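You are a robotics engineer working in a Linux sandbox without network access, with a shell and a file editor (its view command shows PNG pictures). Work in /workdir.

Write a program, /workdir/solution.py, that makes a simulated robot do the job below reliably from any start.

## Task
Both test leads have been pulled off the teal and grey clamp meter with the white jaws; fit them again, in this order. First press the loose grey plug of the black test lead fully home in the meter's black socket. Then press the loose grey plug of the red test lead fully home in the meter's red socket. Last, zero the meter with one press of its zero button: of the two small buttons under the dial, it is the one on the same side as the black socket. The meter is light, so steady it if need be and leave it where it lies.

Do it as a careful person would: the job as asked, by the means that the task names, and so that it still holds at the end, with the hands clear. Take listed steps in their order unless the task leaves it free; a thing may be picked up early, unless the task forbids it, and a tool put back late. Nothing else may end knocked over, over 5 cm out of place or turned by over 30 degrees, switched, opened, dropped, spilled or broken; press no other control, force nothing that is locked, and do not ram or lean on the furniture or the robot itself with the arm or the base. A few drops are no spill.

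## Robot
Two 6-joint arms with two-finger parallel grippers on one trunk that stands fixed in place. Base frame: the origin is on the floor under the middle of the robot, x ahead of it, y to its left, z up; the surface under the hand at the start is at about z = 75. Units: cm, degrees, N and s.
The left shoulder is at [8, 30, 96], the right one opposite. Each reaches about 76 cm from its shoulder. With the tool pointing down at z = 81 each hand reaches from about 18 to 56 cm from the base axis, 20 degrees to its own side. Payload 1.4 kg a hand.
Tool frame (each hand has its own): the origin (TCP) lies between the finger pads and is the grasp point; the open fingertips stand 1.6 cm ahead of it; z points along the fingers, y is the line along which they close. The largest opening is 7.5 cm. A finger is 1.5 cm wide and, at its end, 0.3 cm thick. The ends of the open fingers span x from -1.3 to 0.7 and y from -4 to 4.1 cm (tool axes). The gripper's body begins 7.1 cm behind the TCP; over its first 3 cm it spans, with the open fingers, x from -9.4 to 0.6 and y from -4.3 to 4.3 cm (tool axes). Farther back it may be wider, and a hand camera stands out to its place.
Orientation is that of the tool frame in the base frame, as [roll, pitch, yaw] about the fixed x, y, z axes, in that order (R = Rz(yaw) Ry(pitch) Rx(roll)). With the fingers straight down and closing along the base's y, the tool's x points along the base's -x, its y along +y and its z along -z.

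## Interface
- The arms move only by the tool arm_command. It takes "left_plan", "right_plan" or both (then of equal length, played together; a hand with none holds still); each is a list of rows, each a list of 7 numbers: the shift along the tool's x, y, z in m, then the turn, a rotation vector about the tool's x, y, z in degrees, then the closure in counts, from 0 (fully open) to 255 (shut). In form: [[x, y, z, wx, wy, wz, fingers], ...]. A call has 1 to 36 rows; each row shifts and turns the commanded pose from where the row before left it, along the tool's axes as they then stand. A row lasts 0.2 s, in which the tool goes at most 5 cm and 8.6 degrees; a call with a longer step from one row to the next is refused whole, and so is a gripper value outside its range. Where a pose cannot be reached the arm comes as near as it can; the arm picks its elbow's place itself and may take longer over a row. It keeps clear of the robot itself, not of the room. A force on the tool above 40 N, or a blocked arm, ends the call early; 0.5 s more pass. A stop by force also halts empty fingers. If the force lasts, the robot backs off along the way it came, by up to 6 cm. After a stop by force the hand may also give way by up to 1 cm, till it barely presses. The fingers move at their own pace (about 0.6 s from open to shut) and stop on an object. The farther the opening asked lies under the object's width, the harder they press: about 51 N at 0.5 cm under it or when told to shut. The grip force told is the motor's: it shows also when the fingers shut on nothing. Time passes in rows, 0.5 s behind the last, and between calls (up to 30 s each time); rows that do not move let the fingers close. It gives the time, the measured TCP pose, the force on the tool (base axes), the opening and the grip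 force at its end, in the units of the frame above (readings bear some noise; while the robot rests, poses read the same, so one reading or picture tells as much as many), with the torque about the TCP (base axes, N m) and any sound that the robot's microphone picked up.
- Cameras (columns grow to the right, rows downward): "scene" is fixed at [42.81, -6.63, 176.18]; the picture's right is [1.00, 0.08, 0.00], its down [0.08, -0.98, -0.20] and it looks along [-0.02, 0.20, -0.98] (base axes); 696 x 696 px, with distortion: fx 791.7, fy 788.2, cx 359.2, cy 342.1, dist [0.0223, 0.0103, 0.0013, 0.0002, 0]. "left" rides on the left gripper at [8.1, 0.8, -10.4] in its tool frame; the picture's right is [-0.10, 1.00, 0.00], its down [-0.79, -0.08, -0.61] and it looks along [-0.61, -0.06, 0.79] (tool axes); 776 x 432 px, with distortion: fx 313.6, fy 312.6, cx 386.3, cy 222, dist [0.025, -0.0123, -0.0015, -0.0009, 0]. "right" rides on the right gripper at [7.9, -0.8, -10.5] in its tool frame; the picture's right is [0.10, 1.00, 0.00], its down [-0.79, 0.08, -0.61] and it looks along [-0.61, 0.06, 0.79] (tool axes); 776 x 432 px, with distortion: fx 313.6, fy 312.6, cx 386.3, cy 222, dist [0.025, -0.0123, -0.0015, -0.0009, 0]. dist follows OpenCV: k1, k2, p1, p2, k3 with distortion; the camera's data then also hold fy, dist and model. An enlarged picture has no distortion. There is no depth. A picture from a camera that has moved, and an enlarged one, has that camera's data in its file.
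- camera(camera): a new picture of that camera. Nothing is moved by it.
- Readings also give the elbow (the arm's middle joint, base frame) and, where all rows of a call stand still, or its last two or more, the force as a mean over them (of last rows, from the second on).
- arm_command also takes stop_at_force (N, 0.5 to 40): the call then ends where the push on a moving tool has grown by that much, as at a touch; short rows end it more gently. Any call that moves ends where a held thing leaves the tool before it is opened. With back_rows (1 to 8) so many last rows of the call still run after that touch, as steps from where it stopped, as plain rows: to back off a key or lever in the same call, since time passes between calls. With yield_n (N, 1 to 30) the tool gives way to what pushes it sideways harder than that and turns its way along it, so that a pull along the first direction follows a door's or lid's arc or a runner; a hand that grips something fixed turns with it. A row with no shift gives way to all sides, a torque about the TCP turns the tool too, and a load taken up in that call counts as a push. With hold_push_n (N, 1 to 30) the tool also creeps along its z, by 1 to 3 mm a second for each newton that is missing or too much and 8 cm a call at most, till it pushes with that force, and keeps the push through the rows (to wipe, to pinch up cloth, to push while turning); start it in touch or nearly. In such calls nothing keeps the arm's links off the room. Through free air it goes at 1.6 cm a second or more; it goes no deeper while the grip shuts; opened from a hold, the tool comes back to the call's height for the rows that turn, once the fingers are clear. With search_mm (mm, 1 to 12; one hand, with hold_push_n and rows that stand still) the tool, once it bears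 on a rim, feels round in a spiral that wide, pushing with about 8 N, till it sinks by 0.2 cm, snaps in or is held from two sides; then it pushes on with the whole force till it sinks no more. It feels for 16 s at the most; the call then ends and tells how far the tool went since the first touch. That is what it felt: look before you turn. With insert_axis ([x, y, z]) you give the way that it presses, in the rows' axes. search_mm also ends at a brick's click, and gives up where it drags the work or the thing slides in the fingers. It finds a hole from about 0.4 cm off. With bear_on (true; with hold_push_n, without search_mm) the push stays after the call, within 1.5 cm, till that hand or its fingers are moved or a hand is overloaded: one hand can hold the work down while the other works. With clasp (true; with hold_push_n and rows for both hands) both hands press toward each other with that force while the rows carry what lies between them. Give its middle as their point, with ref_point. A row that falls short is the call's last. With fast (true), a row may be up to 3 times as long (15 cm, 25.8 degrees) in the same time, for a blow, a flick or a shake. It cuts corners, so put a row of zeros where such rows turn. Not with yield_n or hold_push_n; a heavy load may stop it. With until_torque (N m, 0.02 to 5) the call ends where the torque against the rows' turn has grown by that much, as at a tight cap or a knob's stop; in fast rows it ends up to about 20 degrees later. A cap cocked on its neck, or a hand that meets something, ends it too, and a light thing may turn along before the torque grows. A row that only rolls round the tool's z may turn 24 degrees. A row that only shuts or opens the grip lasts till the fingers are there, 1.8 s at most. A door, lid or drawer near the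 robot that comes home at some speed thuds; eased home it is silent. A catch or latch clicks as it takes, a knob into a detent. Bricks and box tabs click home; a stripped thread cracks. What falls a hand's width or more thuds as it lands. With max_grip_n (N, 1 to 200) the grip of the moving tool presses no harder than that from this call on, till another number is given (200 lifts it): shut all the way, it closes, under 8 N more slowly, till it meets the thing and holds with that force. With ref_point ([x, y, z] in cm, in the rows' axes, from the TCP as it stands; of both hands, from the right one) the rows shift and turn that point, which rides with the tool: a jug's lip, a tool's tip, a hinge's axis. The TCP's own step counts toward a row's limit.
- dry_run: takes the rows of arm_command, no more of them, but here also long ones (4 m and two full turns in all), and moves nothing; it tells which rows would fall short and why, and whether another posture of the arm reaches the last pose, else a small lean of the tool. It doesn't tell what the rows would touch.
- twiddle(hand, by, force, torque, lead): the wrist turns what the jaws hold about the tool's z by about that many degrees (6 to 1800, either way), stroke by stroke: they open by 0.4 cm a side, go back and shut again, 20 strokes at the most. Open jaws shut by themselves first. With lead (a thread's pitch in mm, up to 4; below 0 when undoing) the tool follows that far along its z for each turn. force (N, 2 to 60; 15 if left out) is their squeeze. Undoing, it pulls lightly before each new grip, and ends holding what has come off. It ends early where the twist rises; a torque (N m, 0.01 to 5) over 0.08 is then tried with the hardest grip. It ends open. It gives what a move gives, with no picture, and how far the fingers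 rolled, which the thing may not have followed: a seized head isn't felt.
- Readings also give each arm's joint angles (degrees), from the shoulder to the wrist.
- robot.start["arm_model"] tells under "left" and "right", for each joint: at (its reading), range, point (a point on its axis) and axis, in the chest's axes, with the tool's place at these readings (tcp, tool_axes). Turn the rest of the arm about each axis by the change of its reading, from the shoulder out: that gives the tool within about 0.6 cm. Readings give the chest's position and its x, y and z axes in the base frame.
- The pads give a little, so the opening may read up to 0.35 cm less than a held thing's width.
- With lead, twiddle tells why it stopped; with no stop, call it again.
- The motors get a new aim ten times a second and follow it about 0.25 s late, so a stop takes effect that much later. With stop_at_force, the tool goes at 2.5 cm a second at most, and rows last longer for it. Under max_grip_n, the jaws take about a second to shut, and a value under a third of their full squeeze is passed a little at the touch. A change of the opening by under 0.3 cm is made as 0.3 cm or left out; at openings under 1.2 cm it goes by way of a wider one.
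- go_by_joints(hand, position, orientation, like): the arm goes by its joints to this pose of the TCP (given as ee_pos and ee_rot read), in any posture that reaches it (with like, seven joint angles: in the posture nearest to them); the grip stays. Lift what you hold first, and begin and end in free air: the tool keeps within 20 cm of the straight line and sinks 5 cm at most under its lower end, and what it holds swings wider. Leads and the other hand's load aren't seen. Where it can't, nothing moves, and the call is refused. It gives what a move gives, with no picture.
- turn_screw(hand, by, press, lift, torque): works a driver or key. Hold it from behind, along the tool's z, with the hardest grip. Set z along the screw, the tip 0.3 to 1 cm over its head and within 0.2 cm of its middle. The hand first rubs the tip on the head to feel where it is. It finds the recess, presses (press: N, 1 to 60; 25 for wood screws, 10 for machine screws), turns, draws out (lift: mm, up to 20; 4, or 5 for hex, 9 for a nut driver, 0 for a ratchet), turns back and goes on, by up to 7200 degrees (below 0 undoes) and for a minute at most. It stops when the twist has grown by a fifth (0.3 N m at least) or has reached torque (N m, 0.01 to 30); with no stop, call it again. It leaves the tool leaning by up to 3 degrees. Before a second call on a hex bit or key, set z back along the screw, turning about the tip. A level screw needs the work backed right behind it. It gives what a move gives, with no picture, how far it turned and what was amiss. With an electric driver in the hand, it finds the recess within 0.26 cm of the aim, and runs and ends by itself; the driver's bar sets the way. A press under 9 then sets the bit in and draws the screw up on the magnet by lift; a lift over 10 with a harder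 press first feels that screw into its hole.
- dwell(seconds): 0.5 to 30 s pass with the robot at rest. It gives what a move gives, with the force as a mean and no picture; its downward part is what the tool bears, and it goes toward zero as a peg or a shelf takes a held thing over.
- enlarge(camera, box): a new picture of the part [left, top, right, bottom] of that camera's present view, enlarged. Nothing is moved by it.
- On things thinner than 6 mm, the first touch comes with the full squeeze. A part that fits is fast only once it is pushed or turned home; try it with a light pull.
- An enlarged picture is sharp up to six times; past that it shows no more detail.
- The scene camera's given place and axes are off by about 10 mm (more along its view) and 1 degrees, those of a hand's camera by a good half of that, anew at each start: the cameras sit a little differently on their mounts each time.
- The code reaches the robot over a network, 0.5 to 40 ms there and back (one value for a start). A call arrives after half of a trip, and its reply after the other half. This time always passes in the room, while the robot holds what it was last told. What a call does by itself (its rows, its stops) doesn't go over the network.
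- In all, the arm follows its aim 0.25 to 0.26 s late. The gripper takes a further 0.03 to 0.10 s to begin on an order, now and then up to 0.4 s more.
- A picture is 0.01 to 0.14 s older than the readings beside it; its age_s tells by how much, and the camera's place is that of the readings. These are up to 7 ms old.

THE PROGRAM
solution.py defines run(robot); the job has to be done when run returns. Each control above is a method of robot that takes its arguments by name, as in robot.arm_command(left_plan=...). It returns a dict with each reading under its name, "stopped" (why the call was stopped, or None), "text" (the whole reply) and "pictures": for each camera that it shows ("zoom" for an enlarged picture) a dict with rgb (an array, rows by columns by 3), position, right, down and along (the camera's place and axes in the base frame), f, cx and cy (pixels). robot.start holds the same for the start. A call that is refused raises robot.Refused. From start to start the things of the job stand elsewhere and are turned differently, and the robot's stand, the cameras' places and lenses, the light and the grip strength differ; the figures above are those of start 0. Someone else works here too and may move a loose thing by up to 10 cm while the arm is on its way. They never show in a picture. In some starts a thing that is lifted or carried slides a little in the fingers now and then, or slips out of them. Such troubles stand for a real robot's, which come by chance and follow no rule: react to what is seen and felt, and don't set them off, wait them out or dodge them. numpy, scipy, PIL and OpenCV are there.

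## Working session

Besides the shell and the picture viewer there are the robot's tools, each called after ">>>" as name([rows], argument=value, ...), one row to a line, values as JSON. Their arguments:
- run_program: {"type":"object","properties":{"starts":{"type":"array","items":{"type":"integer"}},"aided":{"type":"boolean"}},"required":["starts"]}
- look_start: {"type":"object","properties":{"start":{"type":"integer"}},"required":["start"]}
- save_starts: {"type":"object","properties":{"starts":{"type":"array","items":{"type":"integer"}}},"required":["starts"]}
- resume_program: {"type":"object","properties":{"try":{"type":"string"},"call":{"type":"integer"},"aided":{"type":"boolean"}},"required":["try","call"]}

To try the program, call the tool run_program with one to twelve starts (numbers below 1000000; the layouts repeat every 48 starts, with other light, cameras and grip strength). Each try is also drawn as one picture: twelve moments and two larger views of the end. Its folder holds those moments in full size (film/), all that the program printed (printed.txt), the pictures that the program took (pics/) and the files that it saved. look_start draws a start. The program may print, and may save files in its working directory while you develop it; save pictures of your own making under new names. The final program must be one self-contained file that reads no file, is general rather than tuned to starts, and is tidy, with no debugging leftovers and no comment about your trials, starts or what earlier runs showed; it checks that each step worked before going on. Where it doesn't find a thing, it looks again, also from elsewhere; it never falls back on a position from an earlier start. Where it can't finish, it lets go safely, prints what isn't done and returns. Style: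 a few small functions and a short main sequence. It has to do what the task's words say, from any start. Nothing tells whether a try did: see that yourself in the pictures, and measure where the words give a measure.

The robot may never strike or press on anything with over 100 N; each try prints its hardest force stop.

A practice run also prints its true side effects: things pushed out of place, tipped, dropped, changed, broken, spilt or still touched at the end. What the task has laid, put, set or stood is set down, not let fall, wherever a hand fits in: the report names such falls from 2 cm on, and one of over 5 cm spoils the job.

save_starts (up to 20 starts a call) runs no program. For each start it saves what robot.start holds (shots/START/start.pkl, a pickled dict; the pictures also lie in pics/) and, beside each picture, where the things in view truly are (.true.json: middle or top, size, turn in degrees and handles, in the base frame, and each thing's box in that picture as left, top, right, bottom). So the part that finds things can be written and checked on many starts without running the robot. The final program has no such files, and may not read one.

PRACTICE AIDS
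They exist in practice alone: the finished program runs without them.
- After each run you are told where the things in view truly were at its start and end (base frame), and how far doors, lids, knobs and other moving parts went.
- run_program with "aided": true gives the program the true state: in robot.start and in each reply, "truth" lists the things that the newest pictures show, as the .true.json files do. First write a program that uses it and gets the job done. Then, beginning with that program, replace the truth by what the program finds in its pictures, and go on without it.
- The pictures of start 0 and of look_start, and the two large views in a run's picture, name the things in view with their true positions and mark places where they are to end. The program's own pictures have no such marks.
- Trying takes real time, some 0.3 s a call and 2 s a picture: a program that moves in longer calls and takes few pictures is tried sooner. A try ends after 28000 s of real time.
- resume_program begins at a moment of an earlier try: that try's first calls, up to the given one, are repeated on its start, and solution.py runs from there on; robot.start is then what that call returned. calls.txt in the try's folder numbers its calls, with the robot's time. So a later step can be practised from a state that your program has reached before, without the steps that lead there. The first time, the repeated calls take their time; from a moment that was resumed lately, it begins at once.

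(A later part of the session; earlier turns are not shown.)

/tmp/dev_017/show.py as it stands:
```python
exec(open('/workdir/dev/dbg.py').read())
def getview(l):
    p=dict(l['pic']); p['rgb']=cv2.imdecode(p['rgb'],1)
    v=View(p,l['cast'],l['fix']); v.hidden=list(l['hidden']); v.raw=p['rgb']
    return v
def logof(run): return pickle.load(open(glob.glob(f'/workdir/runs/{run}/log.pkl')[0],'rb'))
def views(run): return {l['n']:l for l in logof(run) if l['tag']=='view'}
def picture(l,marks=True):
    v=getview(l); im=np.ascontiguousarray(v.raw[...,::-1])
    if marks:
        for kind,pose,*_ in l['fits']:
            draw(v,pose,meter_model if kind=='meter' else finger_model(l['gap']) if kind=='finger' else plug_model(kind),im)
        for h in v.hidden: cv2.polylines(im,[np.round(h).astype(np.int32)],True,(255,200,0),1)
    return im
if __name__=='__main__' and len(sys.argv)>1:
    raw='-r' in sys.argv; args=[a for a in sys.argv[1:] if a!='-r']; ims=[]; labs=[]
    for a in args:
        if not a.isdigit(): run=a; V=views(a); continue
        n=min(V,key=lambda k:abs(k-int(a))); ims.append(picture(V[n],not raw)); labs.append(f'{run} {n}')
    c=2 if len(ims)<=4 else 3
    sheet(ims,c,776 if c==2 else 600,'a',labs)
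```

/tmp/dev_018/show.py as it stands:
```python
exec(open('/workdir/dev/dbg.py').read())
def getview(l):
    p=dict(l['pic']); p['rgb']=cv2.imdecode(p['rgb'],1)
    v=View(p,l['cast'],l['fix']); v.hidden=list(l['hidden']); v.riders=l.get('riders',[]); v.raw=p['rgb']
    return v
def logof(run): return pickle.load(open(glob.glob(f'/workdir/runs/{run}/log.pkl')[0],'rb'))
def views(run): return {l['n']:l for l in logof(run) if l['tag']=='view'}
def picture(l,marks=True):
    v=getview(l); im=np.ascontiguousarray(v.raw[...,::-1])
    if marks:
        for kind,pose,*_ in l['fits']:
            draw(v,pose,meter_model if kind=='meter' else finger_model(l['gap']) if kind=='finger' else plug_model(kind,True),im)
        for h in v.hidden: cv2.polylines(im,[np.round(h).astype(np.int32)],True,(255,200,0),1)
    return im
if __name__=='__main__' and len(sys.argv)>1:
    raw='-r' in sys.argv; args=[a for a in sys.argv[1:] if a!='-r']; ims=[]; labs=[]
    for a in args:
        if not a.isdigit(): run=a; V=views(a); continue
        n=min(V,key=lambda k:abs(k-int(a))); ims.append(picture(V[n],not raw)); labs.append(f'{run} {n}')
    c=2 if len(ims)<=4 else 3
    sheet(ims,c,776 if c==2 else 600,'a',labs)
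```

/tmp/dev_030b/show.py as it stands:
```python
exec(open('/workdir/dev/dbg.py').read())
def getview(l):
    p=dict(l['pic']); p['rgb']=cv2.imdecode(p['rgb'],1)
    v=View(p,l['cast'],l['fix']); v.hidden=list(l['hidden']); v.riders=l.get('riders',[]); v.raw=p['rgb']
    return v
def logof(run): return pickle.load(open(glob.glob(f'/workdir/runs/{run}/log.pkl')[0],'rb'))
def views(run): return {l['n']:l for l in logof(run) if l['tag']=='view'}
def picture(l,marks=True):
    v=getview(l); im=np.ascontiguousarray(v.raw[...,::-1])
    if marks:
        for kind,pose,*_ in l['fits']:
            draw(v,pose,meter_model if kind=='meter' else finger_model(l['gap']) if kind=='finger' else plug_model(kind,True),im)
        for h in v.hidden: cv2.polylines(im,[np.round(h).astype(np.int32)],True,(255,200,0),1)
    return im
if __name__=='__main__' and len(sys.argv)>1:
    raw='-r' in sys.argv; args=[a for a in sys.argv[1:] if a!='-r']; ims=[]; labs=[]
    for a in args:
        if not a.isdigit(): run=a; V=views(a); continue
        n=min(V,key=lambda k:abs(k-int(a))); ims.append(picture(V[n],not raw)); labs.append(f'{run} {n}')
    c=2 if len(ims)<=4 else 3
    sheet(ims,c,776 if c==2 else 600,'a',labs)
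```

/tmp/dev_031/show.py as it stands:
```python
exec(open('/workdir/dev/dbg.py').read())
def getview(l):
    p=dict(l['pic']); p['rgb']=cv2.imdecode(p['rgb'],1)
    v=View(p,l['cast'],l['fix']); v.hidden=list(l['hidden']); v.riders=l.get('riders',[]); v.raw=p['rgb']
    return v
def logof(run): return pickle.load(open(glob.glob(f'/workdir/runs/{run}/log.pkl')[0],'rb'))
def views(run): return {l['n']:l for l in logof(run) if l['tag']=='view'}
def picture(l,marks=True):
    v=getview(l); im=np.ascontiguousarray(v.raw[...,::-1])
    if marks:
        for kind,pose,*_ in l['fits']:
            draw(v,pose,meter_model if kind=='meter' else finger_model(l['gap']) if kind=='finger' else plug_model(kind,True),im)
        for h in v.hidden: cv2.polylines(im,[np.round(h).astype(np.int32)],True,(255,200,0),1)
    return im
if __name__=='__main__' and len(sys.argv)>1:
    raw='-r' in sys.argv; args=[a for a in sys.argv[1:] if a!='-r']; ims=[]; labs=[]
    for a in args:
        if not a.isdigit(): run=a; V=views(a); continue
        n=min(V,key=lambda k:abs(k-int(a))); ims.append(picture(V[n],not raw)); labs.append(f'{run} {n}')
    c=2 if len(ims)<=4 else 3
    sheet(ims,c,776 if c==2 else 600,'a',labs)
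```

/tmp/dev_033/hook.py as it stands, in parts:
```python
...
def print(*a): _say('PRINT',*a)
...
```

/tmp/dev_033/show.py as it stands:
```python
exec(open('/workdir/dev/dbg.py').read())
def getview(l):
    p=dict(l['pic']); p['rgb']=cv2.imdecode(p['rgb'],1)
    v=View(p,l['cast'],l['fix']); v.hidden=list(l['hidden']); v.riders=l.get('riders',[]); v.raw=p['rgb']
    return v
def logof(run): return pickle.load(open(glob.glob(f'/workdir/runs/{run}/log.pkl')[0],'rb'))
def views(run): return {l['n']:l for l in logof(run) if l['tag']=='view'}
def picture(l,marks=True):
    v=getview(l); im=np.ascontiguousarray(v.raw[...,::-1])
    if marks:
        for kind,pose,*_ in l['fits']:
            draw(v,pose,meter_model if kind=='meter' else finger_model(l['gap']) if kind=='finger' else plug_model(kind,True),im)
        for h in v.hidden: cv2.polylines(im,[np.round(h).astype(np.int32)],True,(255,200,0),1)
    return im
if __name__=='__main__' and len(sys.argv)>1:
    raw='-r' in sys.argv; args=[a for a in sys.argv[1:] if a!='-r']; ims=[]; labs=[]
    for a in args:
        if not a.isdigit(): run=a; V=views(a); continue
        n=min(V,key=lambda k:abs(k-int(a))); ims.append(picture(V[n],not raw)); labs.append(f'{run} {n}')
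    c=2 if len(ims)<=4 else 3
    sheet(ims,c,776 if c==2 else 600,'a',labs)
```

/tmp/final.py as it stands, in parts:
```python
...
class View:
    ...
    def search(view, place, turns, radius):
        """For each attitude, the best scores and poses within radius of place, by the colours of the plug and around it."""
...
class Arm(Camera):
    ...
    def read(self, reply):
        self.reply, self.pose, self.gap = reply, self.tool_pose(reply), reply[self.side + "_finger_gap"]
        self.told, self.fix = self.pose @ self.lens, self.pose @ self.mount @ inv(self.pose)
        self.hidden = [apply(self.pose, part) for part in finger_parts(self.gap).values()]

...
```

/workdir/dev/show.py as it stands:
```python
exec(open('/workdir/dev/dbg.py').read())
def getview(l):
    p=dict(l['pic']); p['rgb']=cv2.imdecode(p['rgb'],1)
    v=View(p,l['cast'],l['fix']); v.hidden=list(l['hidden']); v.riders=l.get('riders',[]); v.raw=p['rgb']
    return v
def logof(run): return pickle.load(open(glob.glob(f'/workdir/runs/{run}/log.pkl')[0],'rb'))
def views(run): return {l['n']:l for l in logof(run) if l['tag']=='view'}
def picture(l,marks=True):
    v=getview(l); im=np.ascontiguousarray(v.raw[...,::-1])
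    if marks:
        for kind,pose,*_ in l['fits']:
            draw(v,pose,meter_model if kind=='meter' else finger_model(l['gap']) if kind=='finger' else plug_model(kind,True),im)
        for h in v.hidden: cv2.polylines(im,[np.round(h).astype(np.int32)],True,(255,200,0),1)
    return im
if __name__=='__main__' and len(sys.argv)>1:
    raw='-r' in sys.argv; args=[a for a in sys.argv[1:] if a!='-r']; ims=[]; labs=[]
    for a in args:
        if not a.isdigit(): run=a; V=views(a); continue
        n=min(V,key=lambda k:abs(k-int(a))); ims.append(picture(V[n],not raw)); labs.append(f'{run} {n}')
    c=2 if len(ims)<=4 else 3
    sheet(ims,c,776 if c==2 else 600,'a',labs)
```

View /workdir/runs/037_start237/film.png

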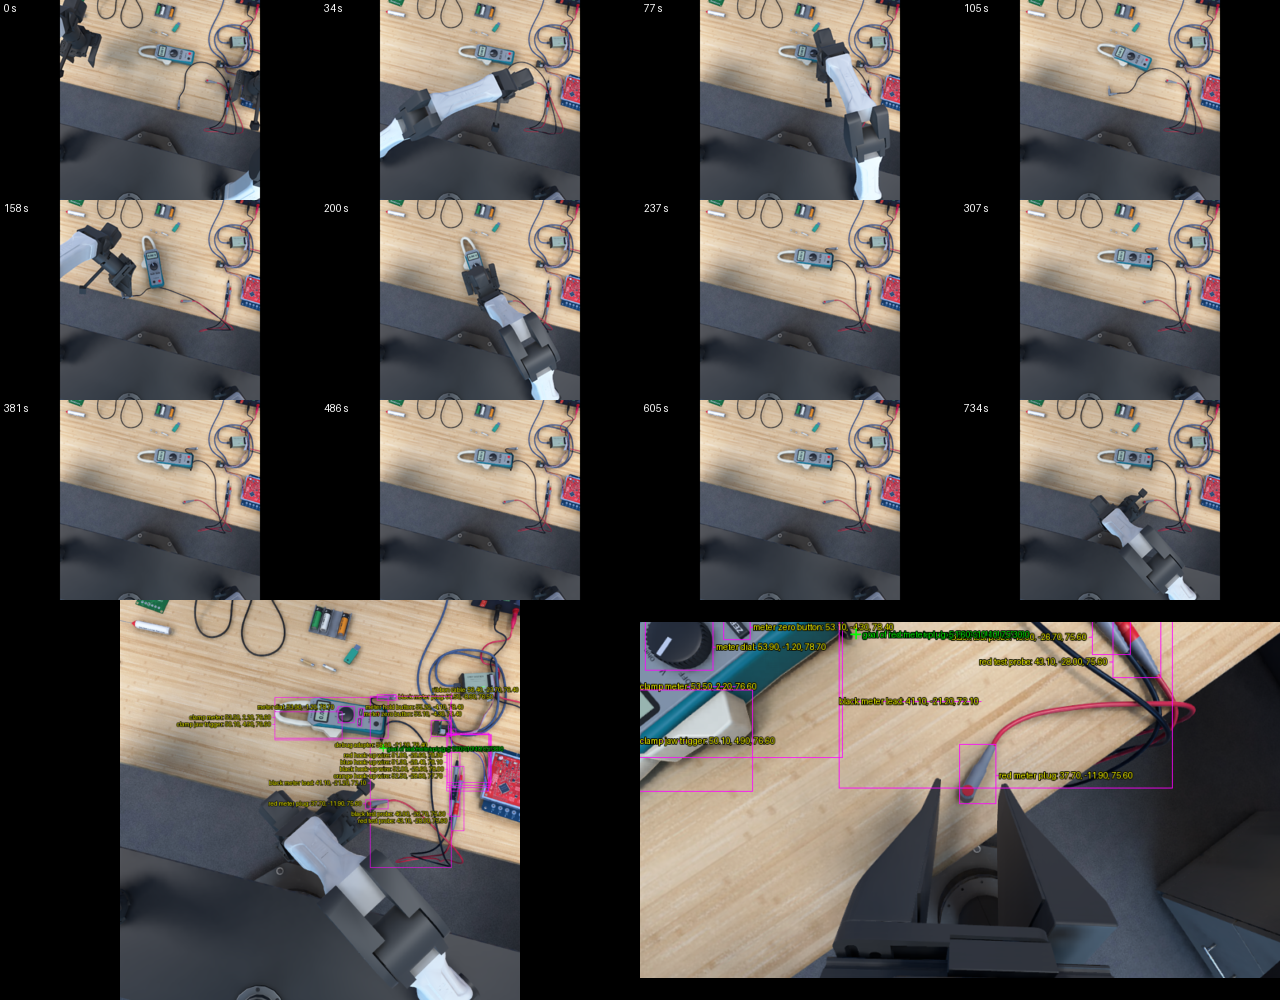

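```bash
cd /workdir; cat dev/p3_vision.py
```

```text
# ---------------------------------------------------------------- pictures

def wood_pixels(log):
    warm, green = log[..., 0] - log[..., 2], log[..., 1] - (log[..., 0] + log[..., 2]) / 2
    return (warm > 0.12) & (warm < 0.75) & (abs(green) < 0.12) & (log[..., 1] > 4.3), warm, green


def colour_cast(picture):
    """Gains that give the bench's wood the same hue in every camera."""
    wood, warm, green = wood_pixels(np.log(picture["rgb"] + 8.0))
    warm, green = np.median(warm[wood]) - 0.29, np.median(green[wood]) - 0.02
    return np.exp([-warm / 2, -green, warm / 2])


class View:
    """An enlarged picture, colour-balanced, with its pinhole camera, the outlines of what hides things, and parts that ride on them."""

    def __init__(self, picture, cast, fix):
        self.axes = np.array([picture["right"], picture["down"], picture["along"]]) @ fix[:3, :3].T
        self.position = apply(fix, picture["position"])
        self.f, self.centre = picture["f"], np.array([picture["cx"], picture["cy"]])
        rgb = cv2.GaussianBlur(((picture["rgb"] + 8.0) * cast).astype(np.float32), (0, 0), 0.8)
        wood = wood_pixels(np.log(rgb[::3, ::3]))[0]
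        self.rgb = rgb / (np.median(rgb[::3, ::3, 1][wood]) if wood.mean() > 0.05 else 170)
        self.size = np.array(rgb.shape[1::-1])
        self.hidden, self.riders = [], []

    def project(self, points):
        p = (points - self.position) @ self.axes.T
        return self.f * p[..., :2] / np.maximum(p[..., 2:], 0.5) + self.centre

    def scale(self, point):
        """Pixels per cm at a point."""
        return self.f / max((point - self.position) @ self.axes[2], 0.5)

    def on_level(self, pixel, height):
        ray = np.append((pixel - self.centre) / self.f, 1) @ self.axes
        return self.position + ray * (height - self.position[2]) / min(ray[2], -0.05)

    def sample(self, pixels):
        pixels = pixels.astype(np.float32)
        return cv2.remap(self.rgb, pixels[..., 0], pixels[..., 1], cv2.INTER_LINEAR, borderMode=cv2.BORDER_REPLICATE)

    def hull(self, pose, part):
        """Outline of a convex part: its vertex numbers and their pixels."""
        pixels = self.project(apply(pose, part))
        order = cv2.convexHull(pixels.astype(np.float32), returnPoints=False)[:, 0]
        return order, pixels[order]

    def planes(self):
        planes = dict(colours(self.rgb), shade=ramp(np.log(self.rgb[..., 1]), 0, -2))
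        for plane, polygon in product(planes.values(), self.hidden):
            cv2.fillConvexPoly(plane, np.round(polygon).astype(np.int32), 0)
        return planes


def colours(rgb):
    """How much each pixel looks grey, red, dark, teal and wooden, from 0 to 1."""
    r, g, b = np.moveaxis(np.log(rgb), -1, 0)
    warm, green = r - b, g - (r + b) / 2
    plain = ramp(warm, 0.12, 0.0) * ramp(warm, -0.75, -0.55) * ramp(abs(green), 0.16, 0.10)
    return {"grey": plain * ramp(g, -1.25, -0.9),
            "red": ramp(r - g, 0.25, 0.45),
            "black": ramp(np.maximum(r, g), -0.55, -0.95) * ramp(g - r, 0.55, 0.35),
            "teal": ramp(g - r, 0.3, 0.55) * ramp(b - g, 0.4, 0.25),
            "wood": ramp(warm, 0.05, 0.17) * ramp(r - g, 0.4, 0.28) * ramp(g, -0.9, -0.6)}


def outside(polygon, pixels):
    """Signed distance of pixels from a convex polygon, positive outside."""
    edges = np.roll(polygon, -1, 0) - polygon
    normals = edges[:, ::-1] * [1, -1] / (norm(edges, axis=1)[:, None] + 1e-9)
    return (pixels @ normals.T - (polygon * normals).sum(1)).max(1)


def outline(view, pose, parts, name, step, covers=()):
    """Samples along the visible outline of one part: model points and outward normals in the picture."""
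    order, polygon = view.hull(pose, parts[name])
    edges = np.roll(polygon, -1, 0) - polygon
    lengths = norm(edges, axis=1)
    ends = np.cumsum(lengths)
    scale = view.scale(apply(pose, parts[name].mean(0)))
    along = np.arange(step * scale / 2, ends[-1], step * scale)[:2000]
    k = np.searchsorted(ends, along)
    share = (1 - (ends[k] - along) / lengths[k])[:, None]
    points = parts[name][order[k]] * (1 - share) + parts[name][np.roll(order, -1)[k]] * share
    pixels = view.project(apply(pose, points))
    seen = ((pixels > 4) & (pixels < view.size - 5)).all(1)
    for cover in covers:
        seen &= outside(view.hull(pose, parts[cover])[1], pixels) > 0.02 * scale
    for cover in view.hidden + [view.hull(pose, part)[1] for part in view.riders]:
        seen &= outside(cover, pixels) > 0.06 * scale
    return points[seen], (edges[k][:, ::-1] * [1, -1] / lengths[k, None])[seen]


def find_edges(view, pixels, normals, reach, rate):
    """Along each normal, the offset of the best edge within reach, and how good it is."""
    offsets = np.arange(-np.ceil(reach) - 4, np.ceil(reach) + 5)
    strip = view.sample(pixels[:, None] + offsets[:, None] * normals[:, None])
    inner, outer = strip[:, :-6], strip[:, 6:]
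    slope = norm(strip[:, 4:-2] - strip[:, 2:-4], axis=-1)
    peak = np.zeros(slope.shape, bool)
    peak[:, 1:-1] = (slope[:, 1:-1] >= slope[:, :-2]) & (slope[:, 1:-1] > slope[:, 2:])
    worth = peak * rate(inner, outer) * slope / (slope + 0.12)
    k = (worth * np.exp(-0.5 * (offsets[3:-3] / reach) ** 2)).argmax(1).clip(1, slope.shape[1] - 2)
    rows = np.arange(len(k))
    before, at, after = slope[rows, k - 1], slope[rows, k], slope[rows, k + 1]
    return offsets[3:-3][k] + np.clip((after - before) / (4 * at - 2 * before - 2 * after + 1e-6), -0.5, 0.5), worth[rows, k]


def match(view, pose, model, reach):
    """Model outline points, their normals, the edges found for them and the weights of these."""
    found = []
    for points, normals, rate in model(view, pose):
        if len(points):
            pixels = view.project(apply(pose, points))
            offsets, worth = find_edges(view, pixels, normals, reach, rate)
            found.append((points, normals, pixels + offsets[:, None] * normals, ramp(worth, 0.05, 0.3)))
    return [np.concatenate(column) for column in zip(*found)] if found else None


REACHES, LOOSE = (0.5, 0.4, 0.3, 0.2, 0.1, 0.05, 0.03), (3, 3, 3, 30, 30, 30)


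def fit(view, pose, model, reaches, slack=LOOSE, prior=None):
    """Pull a model onto the picture's edges; gives the pose, the share of its outline found, and the count."""
    prior = pose if prior is None else prior
    scale = view.scale(pose[:3, 3])
    for reach in reaches:
        reach = max(reach * scale, 2.5)
        found = match(view, pose, model, reach)
        if found is None or found[3].sum() < 8:
            return pose, 0.0, 0
        points, normals, edges, weights = found

        def moved(step):
            return pose @ frame(step[:3], turn(step[3:]))

        def misses(T):
            return ((view.project(apply(T, points)) - edges) * normals).sum(1)

        def residuals(step):
            T = moved(step)
            drift = inv(prior) @ T
            miss = misses(T) / max(reach / 5, 0.6)
            return np.concatenate([np.sqrt(weights * np.log1p(miss ** 2)) * np.sign(miss),
                                   np.append(drift[:3, 3], turn_of(drift[:3, :3])) / slack])

        pose = moved(least_squares(residuals, np.zeros(6), method="lm", x_scale=[1, 1, 1, 20, 20, 20], max_nfev=60).x)
    good = weights * (abs(misses(pose)) < max(1.2, 0.02 * scale))
    return pose, good.mean(), good.sum()


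def contrast(channels, sign):
    """Rates edges that get brighter (sign 1) or darker (sign -1) toward the outside."""
    def rate(inner, outer):
        return ramp(sign * np.log(outer[..., channels].mean(-1) / inner[..., channels].mean(-1)), 0.05, 0.3)
    return rate


def unveiled(view, pose, points, normals, colour):
    """The samples of an outline that do not lie under a lead of this colour."""
    if not len(points):
        return points, normals
    across = np.array([[-0.45], [0], [0.45]]) * view.scale(pose[:3, 3]) * normals[:, None]
    inner, middle, outer = colours(view.sample(view.project(apply(pose, points))[:, None] + across))[colour].T
    keep = middle - np.maximum(inner, outer) < 0.6
    return points[keep], normals[keep]


def plug_model(colour, shaded=False):
    parts = PLUGS[colour]

    def body_edge(inner, outer):
        within, beyond = colours(inner), colours(outer)
        return np.maximum(within["grey"] * (1 - 0.5 * beyond["grey"]), shaded * within["black"] * (1 - beyond["black"]) * contrast([0, 1, 2], 1)(inner, outer))

    def cap_edge(inner, outer):
        return contrast([1], 1)(inner, outer) * (1 - 0.7 * colours(inner)["grey"] * colours(outer)["grey"] * ramp(inner[..., 1], 0.5, 0.8))

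    def model(view, pose):
        for name in BODY:
            yield *unveiled(view, pose, *outline(view, pose, parts, name, 0.07, [n for n in parts if n != name]), RIVAL[colour]), body_edge
        if angle(pose[:3, 2], view.position - apply(pose, parts["cap"].mean(0))) < 82:
            yield *outline(view, pose, parts, "cap", 0.06), cap_edge
    return model


def meter_model(view, pose):
    def on_panel(inner, outer):
        return contrast([1, 2], 1)(inner, outer) * colours(outer)["grey"]

    def panel_edge(inner, outer):
        return colours(inner)["grey"] * contrast([0], -1)(inner, outer) * ramp(np.log(outer[..., 1] / outer[..., 0]), 0.1, 0.3)

    for name in ("black", "red", "zero", "hold"):
        yield *outline(view, pose, METER, name, 0.08, ["dial"]), on_panel
    yield *outline(view, pose, METER, "dial", 0.3), on_panel
    yield *outline(view, pose, METER, "bezel", 0.3, ["dial"]), on_panel
    yield *outline(view, pose, METER, "screen", 0.3, ["dial"]), contrast([1], -1)
    points, normals = outline(view, pose, METER, "panel", 0.15, ["dial", "zero", "hold"])
    keep = (points[:, 0] < 9.5) & ((points[:, 0] > -0.9) | (abs(points[:, 1]) < 1.8))
    yield points[keep], normals[keep], panel_edge


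def finger_model(gap):
    parts = finger_parts(gap)

    def edge(inner, outer):
        return np.maximum(contrast([0], 1)(inner, outer), contrast([2], 1)(inner, outer)) * ramp(inner.max(-1), 0.75, 0.55)

    def model(view, pose):
        for name in parts:
            points, normals = outline(view, pose, parts, name, 0.06, [n for n in parts if n != name])
            keep = points[:, 2] > -1.6
            yield points[keep], normals[keep], edge
    return model


def stencils(polygons, size):
    """A function that draws the mask of some of these convex outlines."""
    def mask(*names, grow=0):
        drawn = np.zeros(size, np.uint8)
        for name in names:
            cv2.fillConvexPoly(drawn, cv2.convexHull(np.round(polygons[name] * 16).astype(np.int32)), 1, shift=4)
        return cv2.dilate(drawn, np.ones((3, 3), np.uint8), iterations=round(grow)).astype(np.float32)
    return mask


def spread(mask, least=1):
    return mask / max(mask.sum(), least)


def peaks(area, pattern, apart):
    """Slide a pattern over an area; gives the score and the place of the two best matches."""
    scores = cv2.matchTemplate(area.astype(np.float32), np.dstack(list(pattern.values())).astype(np.float32), cv2.TM_CCORR)
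    for _ in range(2):
        _, score, _, spot = cv2.minMaxLoc(scores)
        yield score, np.array(spot)
        cv2.circle(scores, spot, int(apart), -1, -1)


def on_floor(shade, width):
    """How much each pixel looks like a part of a wide, evenly dark area."""
    ground = cv2.medianBlur((255 * shade).astype(np.uint8), int(width) | 1) / 255
    return ramp(ground, 0.3, 0.38) * ramp(abs(shade - ground), 0.13, 0.07)


def plug_search(colour):
    def search(view, place, turns, radius):
        """For each attitude, the best scores and poses within radius of place, by the colours of the plug and around it."""
        density = 8 if radius < 8 else 5.6
        k, reach, half = density / view.scale(place), int(radius * density), int(5.5 * density)
        corner, planes = np.round((view.project(place) + 0.5) * k - 0.5) - reach, view.planes()
        area = cv2.resize(np.dstack([planes[name] for name in ("grey", "wood", colour, "shade")]), None, fx=k, fy=k, interpolation=cv2.INTER_AREA)
        area = area[..., :3] + on_floor(area[..., 3], 7 * density)[..., None] * (Y - area[..., :3])
        area = cv2.warpAffine(area, np.column_stack([np.eye(2), half - corner]), (2 * (reach + half) + 1,) * 2)
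        for R in turns:
            mask = stencils({name: (view.project(place + part @ R.T) - view.project(place)) * k + half for name, part in PLUGS[colour].items()}, (2 * half + 1,) * 2)
            cap = mask("cap") * (angle(R[:, 2], view.position - place) < 82)
            body, lead = spread(mask(*BODY) * (1 - cap)), mask("lead") * (1 - mask(*BODY))
            around = spread(mask(*BODY, grow=0.4 * density) * (1 - mask(*PLUGS[colour])))
            pattern = {"grey": 0.7 * body - 0.5 * around, "wood": 0.5 * around - 0.4 * body,
                       colour: 0.3 * spread(cap, density ** 2 / 5) + 0.3 * spread(lead, density ** 2 / 8) - 0.5 * body}
            for score, spot in peaks(area, pattern, 3 * density):
                yield score, frame(view.on_level((corner + spot + 0.5) / k - 0.5, place[2]), R)
    return search


def detail(image):
    return cv2.GaussianBlur(image, (0, 0), 0.8) - cv2.GaussianBlur(image, (0, 0), 2.5)


def meter_search(view, place, turns, radius):
    """For each attitude and height, the best scores and poses within radius of place, by the picture as it falls on the face's plane."""
    density, corner, size = 5, np.array([-2.4, -3.2]), (33, 82)
    mask = stencils({name: (part[:, :2] - corner) * density for name, part in dict(METER, case=block((-2.2, 12), (-3, 3), (0,))).items()}, size)
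    dark = mask("black", "zero", "hold", "dial")
    face, marks = spread(mask("panel") * (1 - dark) * (1 - mask("red", "bezel"))), detail(1.5 * mask("screen") - mask("bezel") - dark)
    pattern = {"grey": 0.4 * face - 0.2 * spread(dark), "teal": 0.4 * spread(mask("case") * (1 - mask("panel"))) - 0.4 * face,
               "red": 0.3 * spread(mask("red")) - 0.3 * face, "black": 0.15 * spread(mask("black")) + 0.15 * spread(mask("dial")) - 0.3 * face,
               "light": 0.7 * marks / abs(marks).sum()}
    planes = dict(view.planes(), light=np.log(view.rgb.max(-1)))
    planes = [cv2.blur(planes[name], (int(view.scale(place) / 8 + 1),) * 2) for name in pattern]
    reach, distance = int(radius * density), norm(view.position - place)
    lattice = np.dstack(np.meshgrid(np.arange(-reach, size[1] + reach), np.arange(-reach, size[0] + reach), 0)) / density + [*corner, 0]
    for R, level in product(turns, range(-int(60 / distance), int(60 / distance) + 1)):
        pose = frame(place + level * distance / 20 * Z, R)
        pixels = view.project(apply(pose, lattice)).astype(np.float32)
        *area, light = (cv2.remap(plane, pixels, None, cv2.INTER_LINEAR) for plane in planes)
        for score, spot in peaks(np.dstack([*area, np.clip(detail(light) / 0.1, -1, 1)]), pattern, 3 * density):
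            yield score, pose @ frame(np.append(spot - reach, 0) / density)


def likeliest(found):
    return [pose for _, pose in sorted(found, key=lambda pair: -pair[0])]


def attitudes(yaws, rolls=(0,), pitches=(0,)):
    yaw, roll, pitch = grid(yaws, rolls, pitches)
    return spin(yaw, Z) @ spin(pitch, Y) @ spin(roll, X)


class Thing(NamedTuple):
    """How a thing is recognised: a coarse colour pattern finds it, an outline model gives its pose if the least share of it shows."""
    name: str
    search: Callable
    attitudes: list
    model: Callable
    corners: np.ndarray
    height: float
    least: float


RESTING, HANGING = attitudes(range(0, 360, 15), range(-80, 81, 20)), attitudes(range(0, 360, 15), range(-60, 61, 30), (30, 55, 80))
THE_METER = Thing("meter", meter_search, [attitudes(range(0, 360, 5))], meter_model, block((-1.5, 7), (-2.5, 2.5), (0,)), TABLE + 3.1, 0.5)
THE_PLUG = {colour: Thing(colour, plug_search(colour), [RESTING, HANGING], plug_model(colour),
                          np.vstack([parts["barrel"][::4], parts["tail"][::4]]), TABLE, 0.6) for colour, parts in PLUGS.items()}
LEAD_STEP = 0.7


def best_fit(view, model, guesses, reaches=REACHES, **options):
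    return max((fit(view, guess, model, reaches, **options) for guess in guesses), key=lambda result: result[1] * result[2])


def wears_colour(view, colour, plug):
    """Whether the cap and the lead of a plug have this colour."""
    parts = PLUGS[colour]
    spots = np.vstack([0.5 * (parts[name] + parts[name].mean(0))[::8] for name in ("cap", "lead")])
    return (colours(view.sample(view.project(apply(plug, spots))[None]))["red"].mean() > 0.3) == (colour == "red")


def trace_lead(view, colour, plug):
    """Follow a lead from its plug for as long as it shows; gives its points and how clearly each one shows."""
    r, g, _ = np.moveaxis(np.log(view.rgb), -1, 0)
    plane = (r - g if colour == "red" else -np.maximum(r, g) - colours(view.rgb)["teal"]).astype(np.float32)
    neck, end = view.project(apply(plug, block((0, PLUG_SIZES[colour][3]), (0,), (PLUG_SIZES[colour][1],))))
    paths, headings, scores = np.array([[[*end, 1]]]), np.radians([bearing(end - neck)]), np.zeros(1)
    best, bends, scale = (0, paths[0]), np.radians(np.arange(-24, 25, 6)), view.scale(plug[:3, 3])
    for _ in range(60):
        parents, bend = np.repeat(np.arange(len(scores)), len(bends)), np.tile(bends, len(scores))
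        headings = headings[parents] + bend
        ahead = np.column_stack([np.cos(headings), np.sin(headings)]) * scale
        tips = paths[parents, -1, :2] + LEAD_STEP * ahead
        across = (tips[:, None] + np.array([[-0.45], [0], [0.45]]) * (ahead[:, None, ::-1] * [1, -1])).astype(np.float32)
        left, middle, right = cv2.remap(plane, across[..., 0], across[..., 1], cv2.INTER_LINEAR, borderMode=cv2.BORDER_REPLICATE).T
        marks = np.column_stack([tips, ramp(middle - np.maximum(left, right), 0.05, 0.45)])
        scores = scores[parents] + marks[:, 2] - 0.35 - 2 * bend ** 2
        order = np.argsort(-scores)
        cells = np.round(np.column_stack([tips / scale / 0.15, headings / 0.2]))[order]
        keep = order[np.sort(np.unique(cells, axis=0, return_index=True)[1])[:150]]
        paths, headings, scores = np.concatenate([paths[parents[keep]], marks[keep, None]], 1), headings[keep], scores[keep]
        best = max(best, (scores[0], paths[0]), key=lambda pair: pair[0])
    return np.array([view.on_level(mark[:2], TABLE + 1.2) for mark in best[1]]), best[1][:, 2]


def bare_spots(view):
    """Places on the bench with nothing thicker than a lead around them."""
    places = block(np.arange(24, 56, 2), np.arange(-30, 31, 2), (TABLE,))
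    scale = view.scale(places.mean(0))
    wood = cv2.blur(colours(view.rgb)["wood"], (int(1.5 * scale),) * 2) > 0.45
    room = cv2.distanceTransform(wood.astype(np.uint8), cv2.DIST_L2, 5) / scale
    columns, rows = np.clip(view.project(places), 0, view.size - 1).astype(int).T
    return places[room[rows, columns] >= min(5.5, room[rows, columns].max() - 1)]


class Link:
    """The robot's controls, with a record of what its microphone has picked up."""

    def __init__(self, robot):
        self.robot, self.start, self.sounds = robot, robot.start, ""

    def call(self, control, **arguments):
        try:
            reply = getattr(self.robot, control)(**arguments)
        except self.robot.Refused as refusal:
            raise Trouble(f"the robot refused: {refusal}")
        self.sounds += " " + str(reply.get("heard") or "")
        return reply


class Camera:
    """A camera that takes enlarged pictures of given places and finds things in them."""

    def __init__(self, link, name):
        picture = link.start["pictures"][name]
        self.link, self.name, self.cast = link, name, colour_cast(picture)
        self.size, self.f, self.centre = np.array(picture["rgb"].shape[1::-1]), picture["f"], np.array([picture["cx"], picture["cy"]])
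        self.told = frame(picture["position"], np.array([picture["right"], picture["down"], picture["along"]]).T)
        self.fix, self.hidden = np.eye(4), []

    def look(self, points, margin, covers=(), riders=()):
        local = apply(inv(self.fix @ self.told), points)
        depth = np.maximum(local[:, 2:], 3)
        pixels, margin = self.f * local[:, :2] / depth + self.centre, margin * self.f / np.median(depth)
        low, high = pixels.min(0) - margin, pixels.max(0) + margin
        half = self.size / 2 * np.clip(((high - low) / self.size).max(), 1 / 6, 1)
        middle = np.clip((low + high) / 2, half, self.size - half)
        reply = self.link.call("enlarge", camera=self.name, box=[int(round(v)) for v in (*(middle - half), *(middle + half))])
        view = View(reply["pictures"]["zoom"], self.cast, self.fix)
        view.hidden, view.riders = [view.hull(np.eye(4), part)[1] for part in (*self.hidden, *covers)], riders
        return view

    def recognise(self, thing, guess, radius, covers=(), riders=(), turns=()):
        """The thing's pose if it lies within radius of the guess, turned about as guessed or as in turns; else None."""
        view = self.look(apply(guess, thing.corners), radius, covers, riders)
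        nods, yaws = grid((-7, 0, 7), range(-12, 13, 4))
        found = likeliest(thing.search(view, guess[:3, 3], [*spin(nods, view.axes[0]) @ guess[:3, :3] @ spin(yaws, Z), *turns], radius))[:5]
        pose, share, count = best_fit(view, thing.model, [guess, frame(found[0][:3, 3], guess[:3, :3])] + found)
        return pose if share > thing.least and count > 40 and (thing is THE_METER or wears_colour(view, thing.name, pose)) else None

    def follow(self, thing, guess, covers=(), riders=()):
        """The pose of a thing that is known to within a few millimetres, or None; if much is hidden, it is looked for all around first."""
        view = self.look(apply(guess, thing.corners), 0.8, covers, riders)
        for reaches, slack in (REACHES, LOOSE), (REACHES[2:], (0.3, 0.3, 0.3, 3, 3, 3)):
            pose, share, count = best_fit(view, thing.model, [guess], reaches, slack=slack)
            if share > thing.least + 0.1 and count > 40:
                return pose
        found = self.recognise(thing, guess, 4, covers, riders)
        return pose if found is None and share > 0.4 and count > 30 else found

    def hunt(self, thing, xs, ys, radius, covers=(), riders=()):
        """Go over a grid of cells, then look closely at the likeliest places; gives the thing's pose or None."""
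        views = [(self.look(cell + block((-radius, radius), (-radius, radius), (0,)), 3, covers), cell) for cell in block(xs, ys, (thing.height,))]
        for turns in thing.attitudes:
            tried = []
            for guess in likeliest(pair for view, cell in views for pair in thing.search(view, cell, turns[::2], 1.45 * radius)):
                if len(tried) < 8 and all(norm(guess[:3, 3] - place) > 3 for place in tried):
                    tried.append(guess[:3, 3])
                    pose = self.recognise(thing, guess, 2.5, covers, riders, () if thing is THE_METER else turns)
                    if pose is not None:
                        return pose
        return None
```

```bash
cd /workdir; python3 dev/show.py 037_start237 -r 22 60 136 116
```

```text
(no output)
```

View /workdir/viz/a.png

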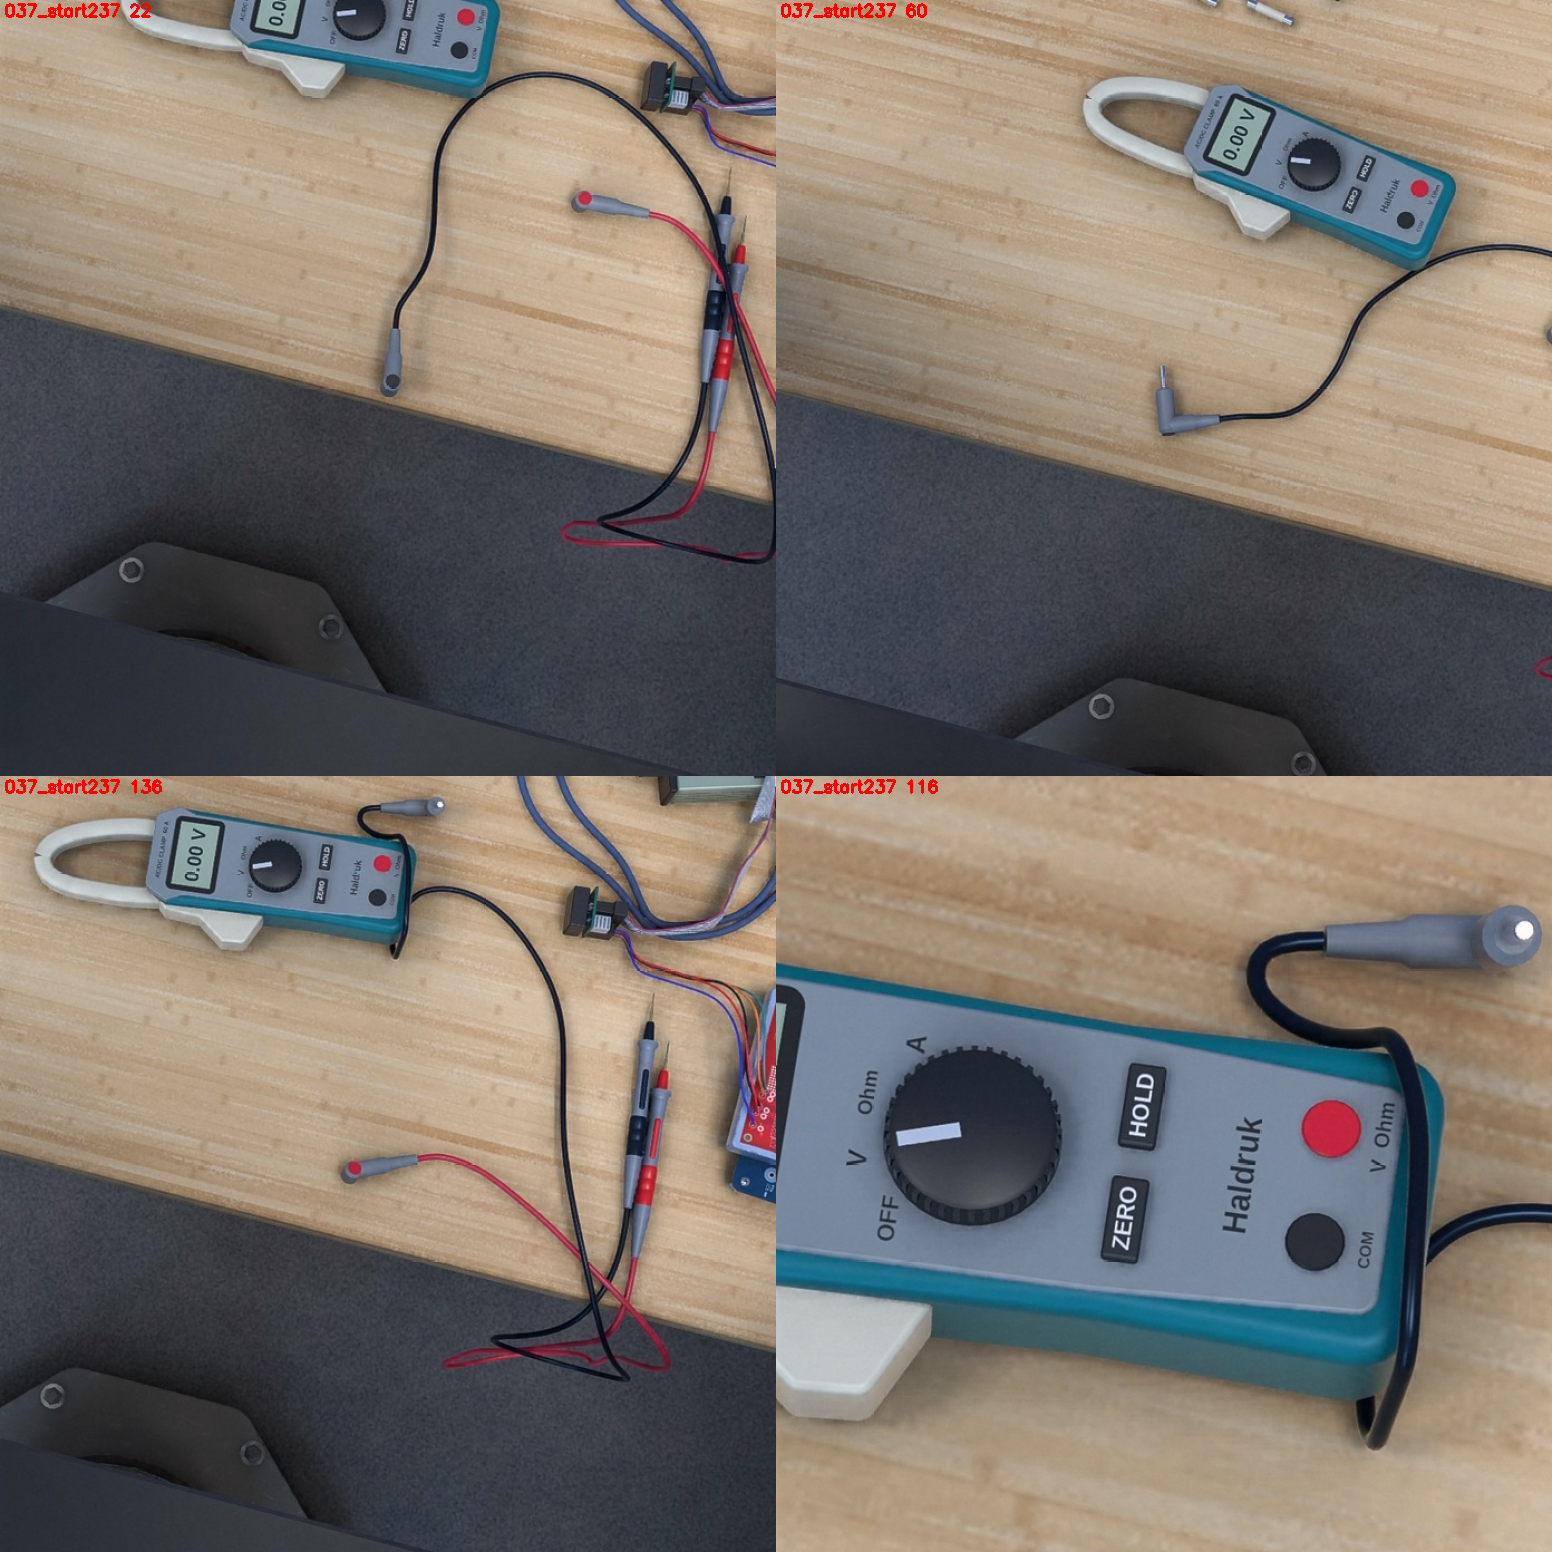

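```bash
cd /workdir; cat > dev/t67.py <<'E'
import glob,re,sys,collections
C=collections.defaultdict(collections.Counter); first=collections.defaultdict(list)
for f in sorted(glob.glob('runs/0[23]*/log.txt')):
    run=f.split('/')[1]; r=int(run[:3]); s=int(run.split('start')[1])
    if r<int(sys.argv[1]) or r in (32,34,35,36): continue
    L=open(f).read().split('\n'); cur=None; seen=set(); seq=collections.defaultdict(str)
    for l in L:
        m=re.search(r' PLUG (\w+) ',l)
        if m: col=m.group(1); cur='nograsp'
        m=re.search(r' GRASP \w+ (seat|hand over|lay down)',l)
        if m: cur=m.group(1)
        if cur and 'BEGIN draw_lead' in l: cur+='+draw'
        if cur and 'INSERT True' in l: C[cur]['ok']+=1; seq[col]+=cur[0].upper()+('d' if 'draw' in cur else '')+' '; cur=None
        m=re.search(r'step again: (.*)',l)
        if m and cur: C[cur][m.group(1)[:60]]+=1; seq[col]+=cur[0]+('d' if 'draw' in cur else '')+' '; cur=None
    first[s%48].append(f"{run[1:3]}:"+'/'.join(seq[c].replace(' ','') for c in ('black','red'))+('!' if 'LATE' in L[-2] else ''))
for k,v in C.items():
    print(k,sum(v.values()))
    for a,b in v.most_common(): print('   ',b,a)
for k in sorted(first): print(k,'  '.join(first[k]))
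E
python3 dev/t67.py 22
```

```text
seat 138
    105 ok
    9 the socket is out of reach with this grasp.
    6 the meter is not where it was.
    5 the plug has turned in the fingers.
    3 the plug is not in yet.
    2 the meter does not stay in its place.
    1 something is in the hand's way.
    1 the hand does not come to its place.
    1 the left arm has stopped in row 23 (left hand): the arm was 
    1 the left arm has stopped in row 20 (left hand): the arm was 
    1 the target has turned.
    1 the left arm has stopped in row 7 (left hand): the force on 
    1 the right arm has stopped in row 5 (right hand): the held th
    1 the right arm has stopped in row 6 (right hand): the arm was
hand over 26
    8 ok
    5 the plug is not where it was.
    2 the right arm has stopped in row 1 (right hand): the held th
    2 the plug has turned in the fingers.
    1 the socket is out of reach with this grasp.
    1 the left arm has stopped in row 9 (left hand): the arm was b
    1 the right arm has stopped in row 4 (right hand): the held th
    1 the left arm has stopped in row 4 (left hand): the held thin
    1 the hands cannot meet.
    1 the plug does not snap home.
    1 the left arm has stopped in row 5 (left hand): the held thin
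    1 the target is out of reach.
    1 the plug has left the fingers.
lay down+draw 3
    2 the plug has to be put down and taken anew.
    1 the left arm has stopped in row 8 (left hand): the held thin
lay down 38
    34 the plug has to be put down and taken anew.
    2 the plug has turned in the fingers.
    1 the hand does not come to its place.
    1 the fingers did not shut on the plug alone.
seat+draw 17
    8 ok
    4 the other hand has no room to steady the meter.
    1 the meter is not where it was.
    1 the plug does not snap home.
    1 the hand does not come to its place.
    1 the left arm has stopped in row 20 (left hand): the arm was 
    1 a pose is out of reach.
nograsp 36
    18 the plug is not where it was.
    18 no hand can take the plug.
hand over+draw 2
    2 ok
0 27:/  37:S/sS
2 27:/  37:Sd/sS
3 27:/  33:S/Sd
5 22:ssS/S  33:S/S  37:S/sllllS
9 27:/  37:S/S
10 31:lH/shsss!  33:lhsS/S!
11 22:S/S
12 31:S/S
15 22:shS/s!  37:S/sd
17 22:sS/ldldS  33:sH/Sd!
18 22:lS/S
19 22:S/s!  37:S/S
20 22:S/S  37:S/nssS!
21 28:S/S
22 22:S/Sd
23 28:S/sslS  31:S/Sd
24 22:S/S
25 22:hhH/S  37:H/S
26 28:S/S  31:S/S
27 28:ldS/S  31:S/S
28 28:Sd/shhhH!  31:sdS/sdS  33:Sd/Sd
29 28:sssshlh/!  31:S/S
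30 28:S/S
31 28:S/S
32 28:S/nn!  31:S/S
33 28:S/S
34 28:S/S  33:S/S
35 28:S/S
36 30:S/slllnS  31:S/slshnnnnS  33:S/slsS  37:S/sS
37 30:S/S
38 30:S/lS
39 30:S/S  31:S/S
40 30:lS/S
41 30:sdHd/lssS  33:sdsdn/!  37:sdsdlhhhH/!
42 30:S/h!  31:SnhS/H  33:S/nH
43 30:S/S
44 30:sdHd/S  33:S/snnnnnnnnnnnnnnnn  37:S/S
45 30:S/lllllllllll!  31:lhnnn/!  33:S/lllll!  37:lhnnnnnn/!
46 30:S/S
47 30:S/lS  33:S/lS
```

```bash
cd /workdir; for f in runs/0[23]*/log.txt; do r=$(echo $f | cut -d/ -f2); case $r in 020*|021*|023*|024*|027*|032*|034*|035*|036*) continue;; esac; awk -v r=$r '/ GRASP .*hand over/{g=$0; on=1; t=""; sub(/z\[/,"z[",g)} on&&/TAKEN/{t=t" T"$1":"$4} on&&/BEGIN hand_over/{t=t" H"$1} on&&/DONE hand_over/{t=t" D"$1} on&&(/step again/||/INSERT True/){s=$0; sub(/.*again: /,"",s); gsub(/ +/," ",g); print r, substr(g,1,125), t, "=>", substr(s,1,50); on=0}' $f; done | sed 's/GRASP//; s/hand over//; s/right 0//'
```

```text
022_start15  68 105.2  left  [53.78 -4.95 76.89] z[-0.64 -0.66 0.39] h147 cost 34.8 flip 1 h-33 t44 r-0   T74:0.53 H77 T88:0.98 D92 => the socket is out of reach with this grasp.
022_start25  24 44.0  left  [42.71 2.56 75.29] z[ 0.46 -0.83 0.32] h34 cost 18.0 flip 0 h29 t4 r-19   T32:0.57 H35 => the plug is not where it was.
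022_start25  71 167.5  right  [ 31.77 -10.32 75.96] z[ 0.26 -0.97 -0.01] h15 cost 17.8 flip 0 h18 t9 r9   T77:0.59 H80 => the plug is not where it was.
022_start25 112 266.2  right  [38.2 -1.32 75.57] z[0.73 0.68 0.04] h134 cost 14.3 flip 1 h-50 t15 r9   T118:0.51 H121 T133:1.0 D137 => 159 359.8 INSERT True
028_start28 151 285.6  right  [33.93 8.72 75.77] z[0.17 0.83 0.54] h-15 cost 21.7 flip 0 h-12 t14 r30   T155:0.55 H158 => the right arm has stopped in row 1 (right hand): t
028_start28 177 354.2  left  [35.01 6.93 75.93] z[0.26 0.92 0.28] h-20 cost 25.4 flip 0 h-20 t14 r0   T183:0.55 H186 T197:0.97 => the left arm has stopped in row 9 (left hand): the
028_start28 265 544.0  right  [ 43.77 -12.21 75.82] z[ 0.96 -0.21 -0.16] h-103 cost 29.1 flip 1 h77 t25 r0   T271:0.47 => the right arm has stopped in row 4 (right hand): t
028_start28 290 600.3  right  [ 43.75 -13.27 75.7 ] z[ 0.92 -0.35 -0.16] h-111 cost 33.6 flip 1 h69 t44 r-0   T298:0.47 H301 T315:1.01 D319 => 347 698.2 INSERT True
028_start29 284 428.9  left  [47.61 -6.02 75.2 ] z[ 0.23 -0.94 0.24] h-163 cost 31.6 flip 1 h17 t42 r-0   T291:0.53 => the left arm has stopped in row 4 (left hand): the
028_start29 345 582.0  left  [ 50.16 -13.1 75.12] z[ 0.1 -0.98 0.16] h-173 cost 37.6 flip 1 h6 t47 r-10   T356:0.5 H359 => the plug is not where it was.
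030_start41  88 102.9  left  [44.02 9.33 75.4 ] z[-0.8 0.59 0.05] h-126 cost 21.9 flip 0 h-126 t5 r0   T94:0.53 H113 T124:0.98 D128 => 216 254.3 INSERT True
030_start42  75 100.5  right  [ 32.89 -10.8 75.82] z[-0.89 -0.42 0.18] h116 cost 32.8 flip 0 h116 t7 r0   T87:0.55 H90 => the right arm has stopped in row 1 (right hand): t
030_start44  68 108.6  left  [36.87 2.9 75.72] z[-0.52 -0.79 0.33] h-35 cost 44.1 flip 0 h-34 t6 r-10   T74:0.54 H91 T104:0.98 D108 => 228 305.8 INSERT True
031_start58  59 96.8  right  [37.1 13.86 76.81] z[-0.61 -0.78 0.17] h143 cost 39.1 flip 0 h145 t2 r-10   T65:0.56 H68 T77:0.99 D81 => 103 167.2 INSERT True
031_start58 204 348.7  right  [36.96 -3.13 75.96] z[-0.41 -0.91 0.01] h156 cost 36.7 flip 1 h-24 t17 r0   T212:0.51 => the plug has turned in the fingers.
031_start84 203 302.7  right  [ 30.76 -22.33 75.93] z[0.46 0.6 0.65] h136 cost 41.4 flip 0 h136 t2 r-0   T212:0.54 H215 => the hands cannot meet.
031_start90  74 99.7  right  [ 33.08 -10.81 75.74] z[-0.88 -0.44 0.18] h117 cost 38.4 flip 0 h117 t6 r-0   T80:0.59 H83 T96:0.98 D100 => 166 213.9 INSERT True
031_start90 207 294.6  left  [50.43 -6.85 80.25] z[ 0.39 -0.92 0.05] h-157 cost 37.2 flip 1 h23 t42 r-10   T215:0.5 H218 T229:0.98 D233 => the plug does not snap home.
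031_start93  60 100.5  left  [37.84 2.3 75.71] z[-0.97 -0.23 -0.01] h-77 cost 26.4 flip 0 h-77 t5 r0   T66:0.52 => the left arm has stopped in row 5 (left hand): the
033_start106  62 103.2  right  [37.36 16.9 76.63] z[-0.49 -0.82 0.3 ] h153 cost 47.2 flip 0 h155 t-1 r-10   T70:0.59 H73 => the plug is not where it was.
033_start113 150 229.2  left  [37.33 -5.77 75.95] z[-0.95 0.32 0.05] h71 cost 31.1 flip 1 h-109 t40 r-0   T161:0.49 H164 T175:0.99 D179 => 201 310.7 INSERT True
033_start138  89 153.6  left  [ 33.49 -10.55 76.48] z[-0.86 -0.49 0.12] h120 cost 46.8 flip 1 h-60 t35 r0   T96:0.49 H99 T112:0.99 D116 => 144 232.8 INSERT True
037_start217  24 34.6  left  [42.52 2.67 75.21] z[ 0.52 -0.84 0.13] h33 cost 18.2 flip 0 h26 t13 r-29   T35:0.59 H38 T49:1.0 D53 =>  75 119.9 INSERT True
037_start233 168 244.1  right  [47.15 6.87 76.55] z[0.36 0.92 0.12] h158 cost 31.2 flip 1 h-21 t35 r10   T184:0.53 H187 => the plug is not where it was.
037_start233 219 359.9  left  [41.51 7.08 75.13] z[-0.26 0.97 0.04] h-165 cost 29.4 flip 1 h15 t26 r0   T231:0.58 H234 => the target is out of reach.
037_start233 268 467.7  right  [49.3 6.02 77.23] z[0.66 0.75 0.09] h139 cost 42.4 flip 1 h-41 t30 r20   T276:0.47 => the plug has left the fingers.
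037_start233 292 525.9  left  [48.72 5.36 74.09] z[ 0.48 0.87 -0.02] h151 cost 44.9 flip 1 h-29 t41 r0   T316:0.52 H319 T334:1.0 D338 => 366 634.8 INSERT True
037_start237  62 123.1  left  [38.48 3.66 75.46] z[-0.95 -0.28 0.15] h-71 cost 26.6 flip 0 h-77 t14 r-19   T70:0.5 H73 => the plug has turned in the fingers.
```

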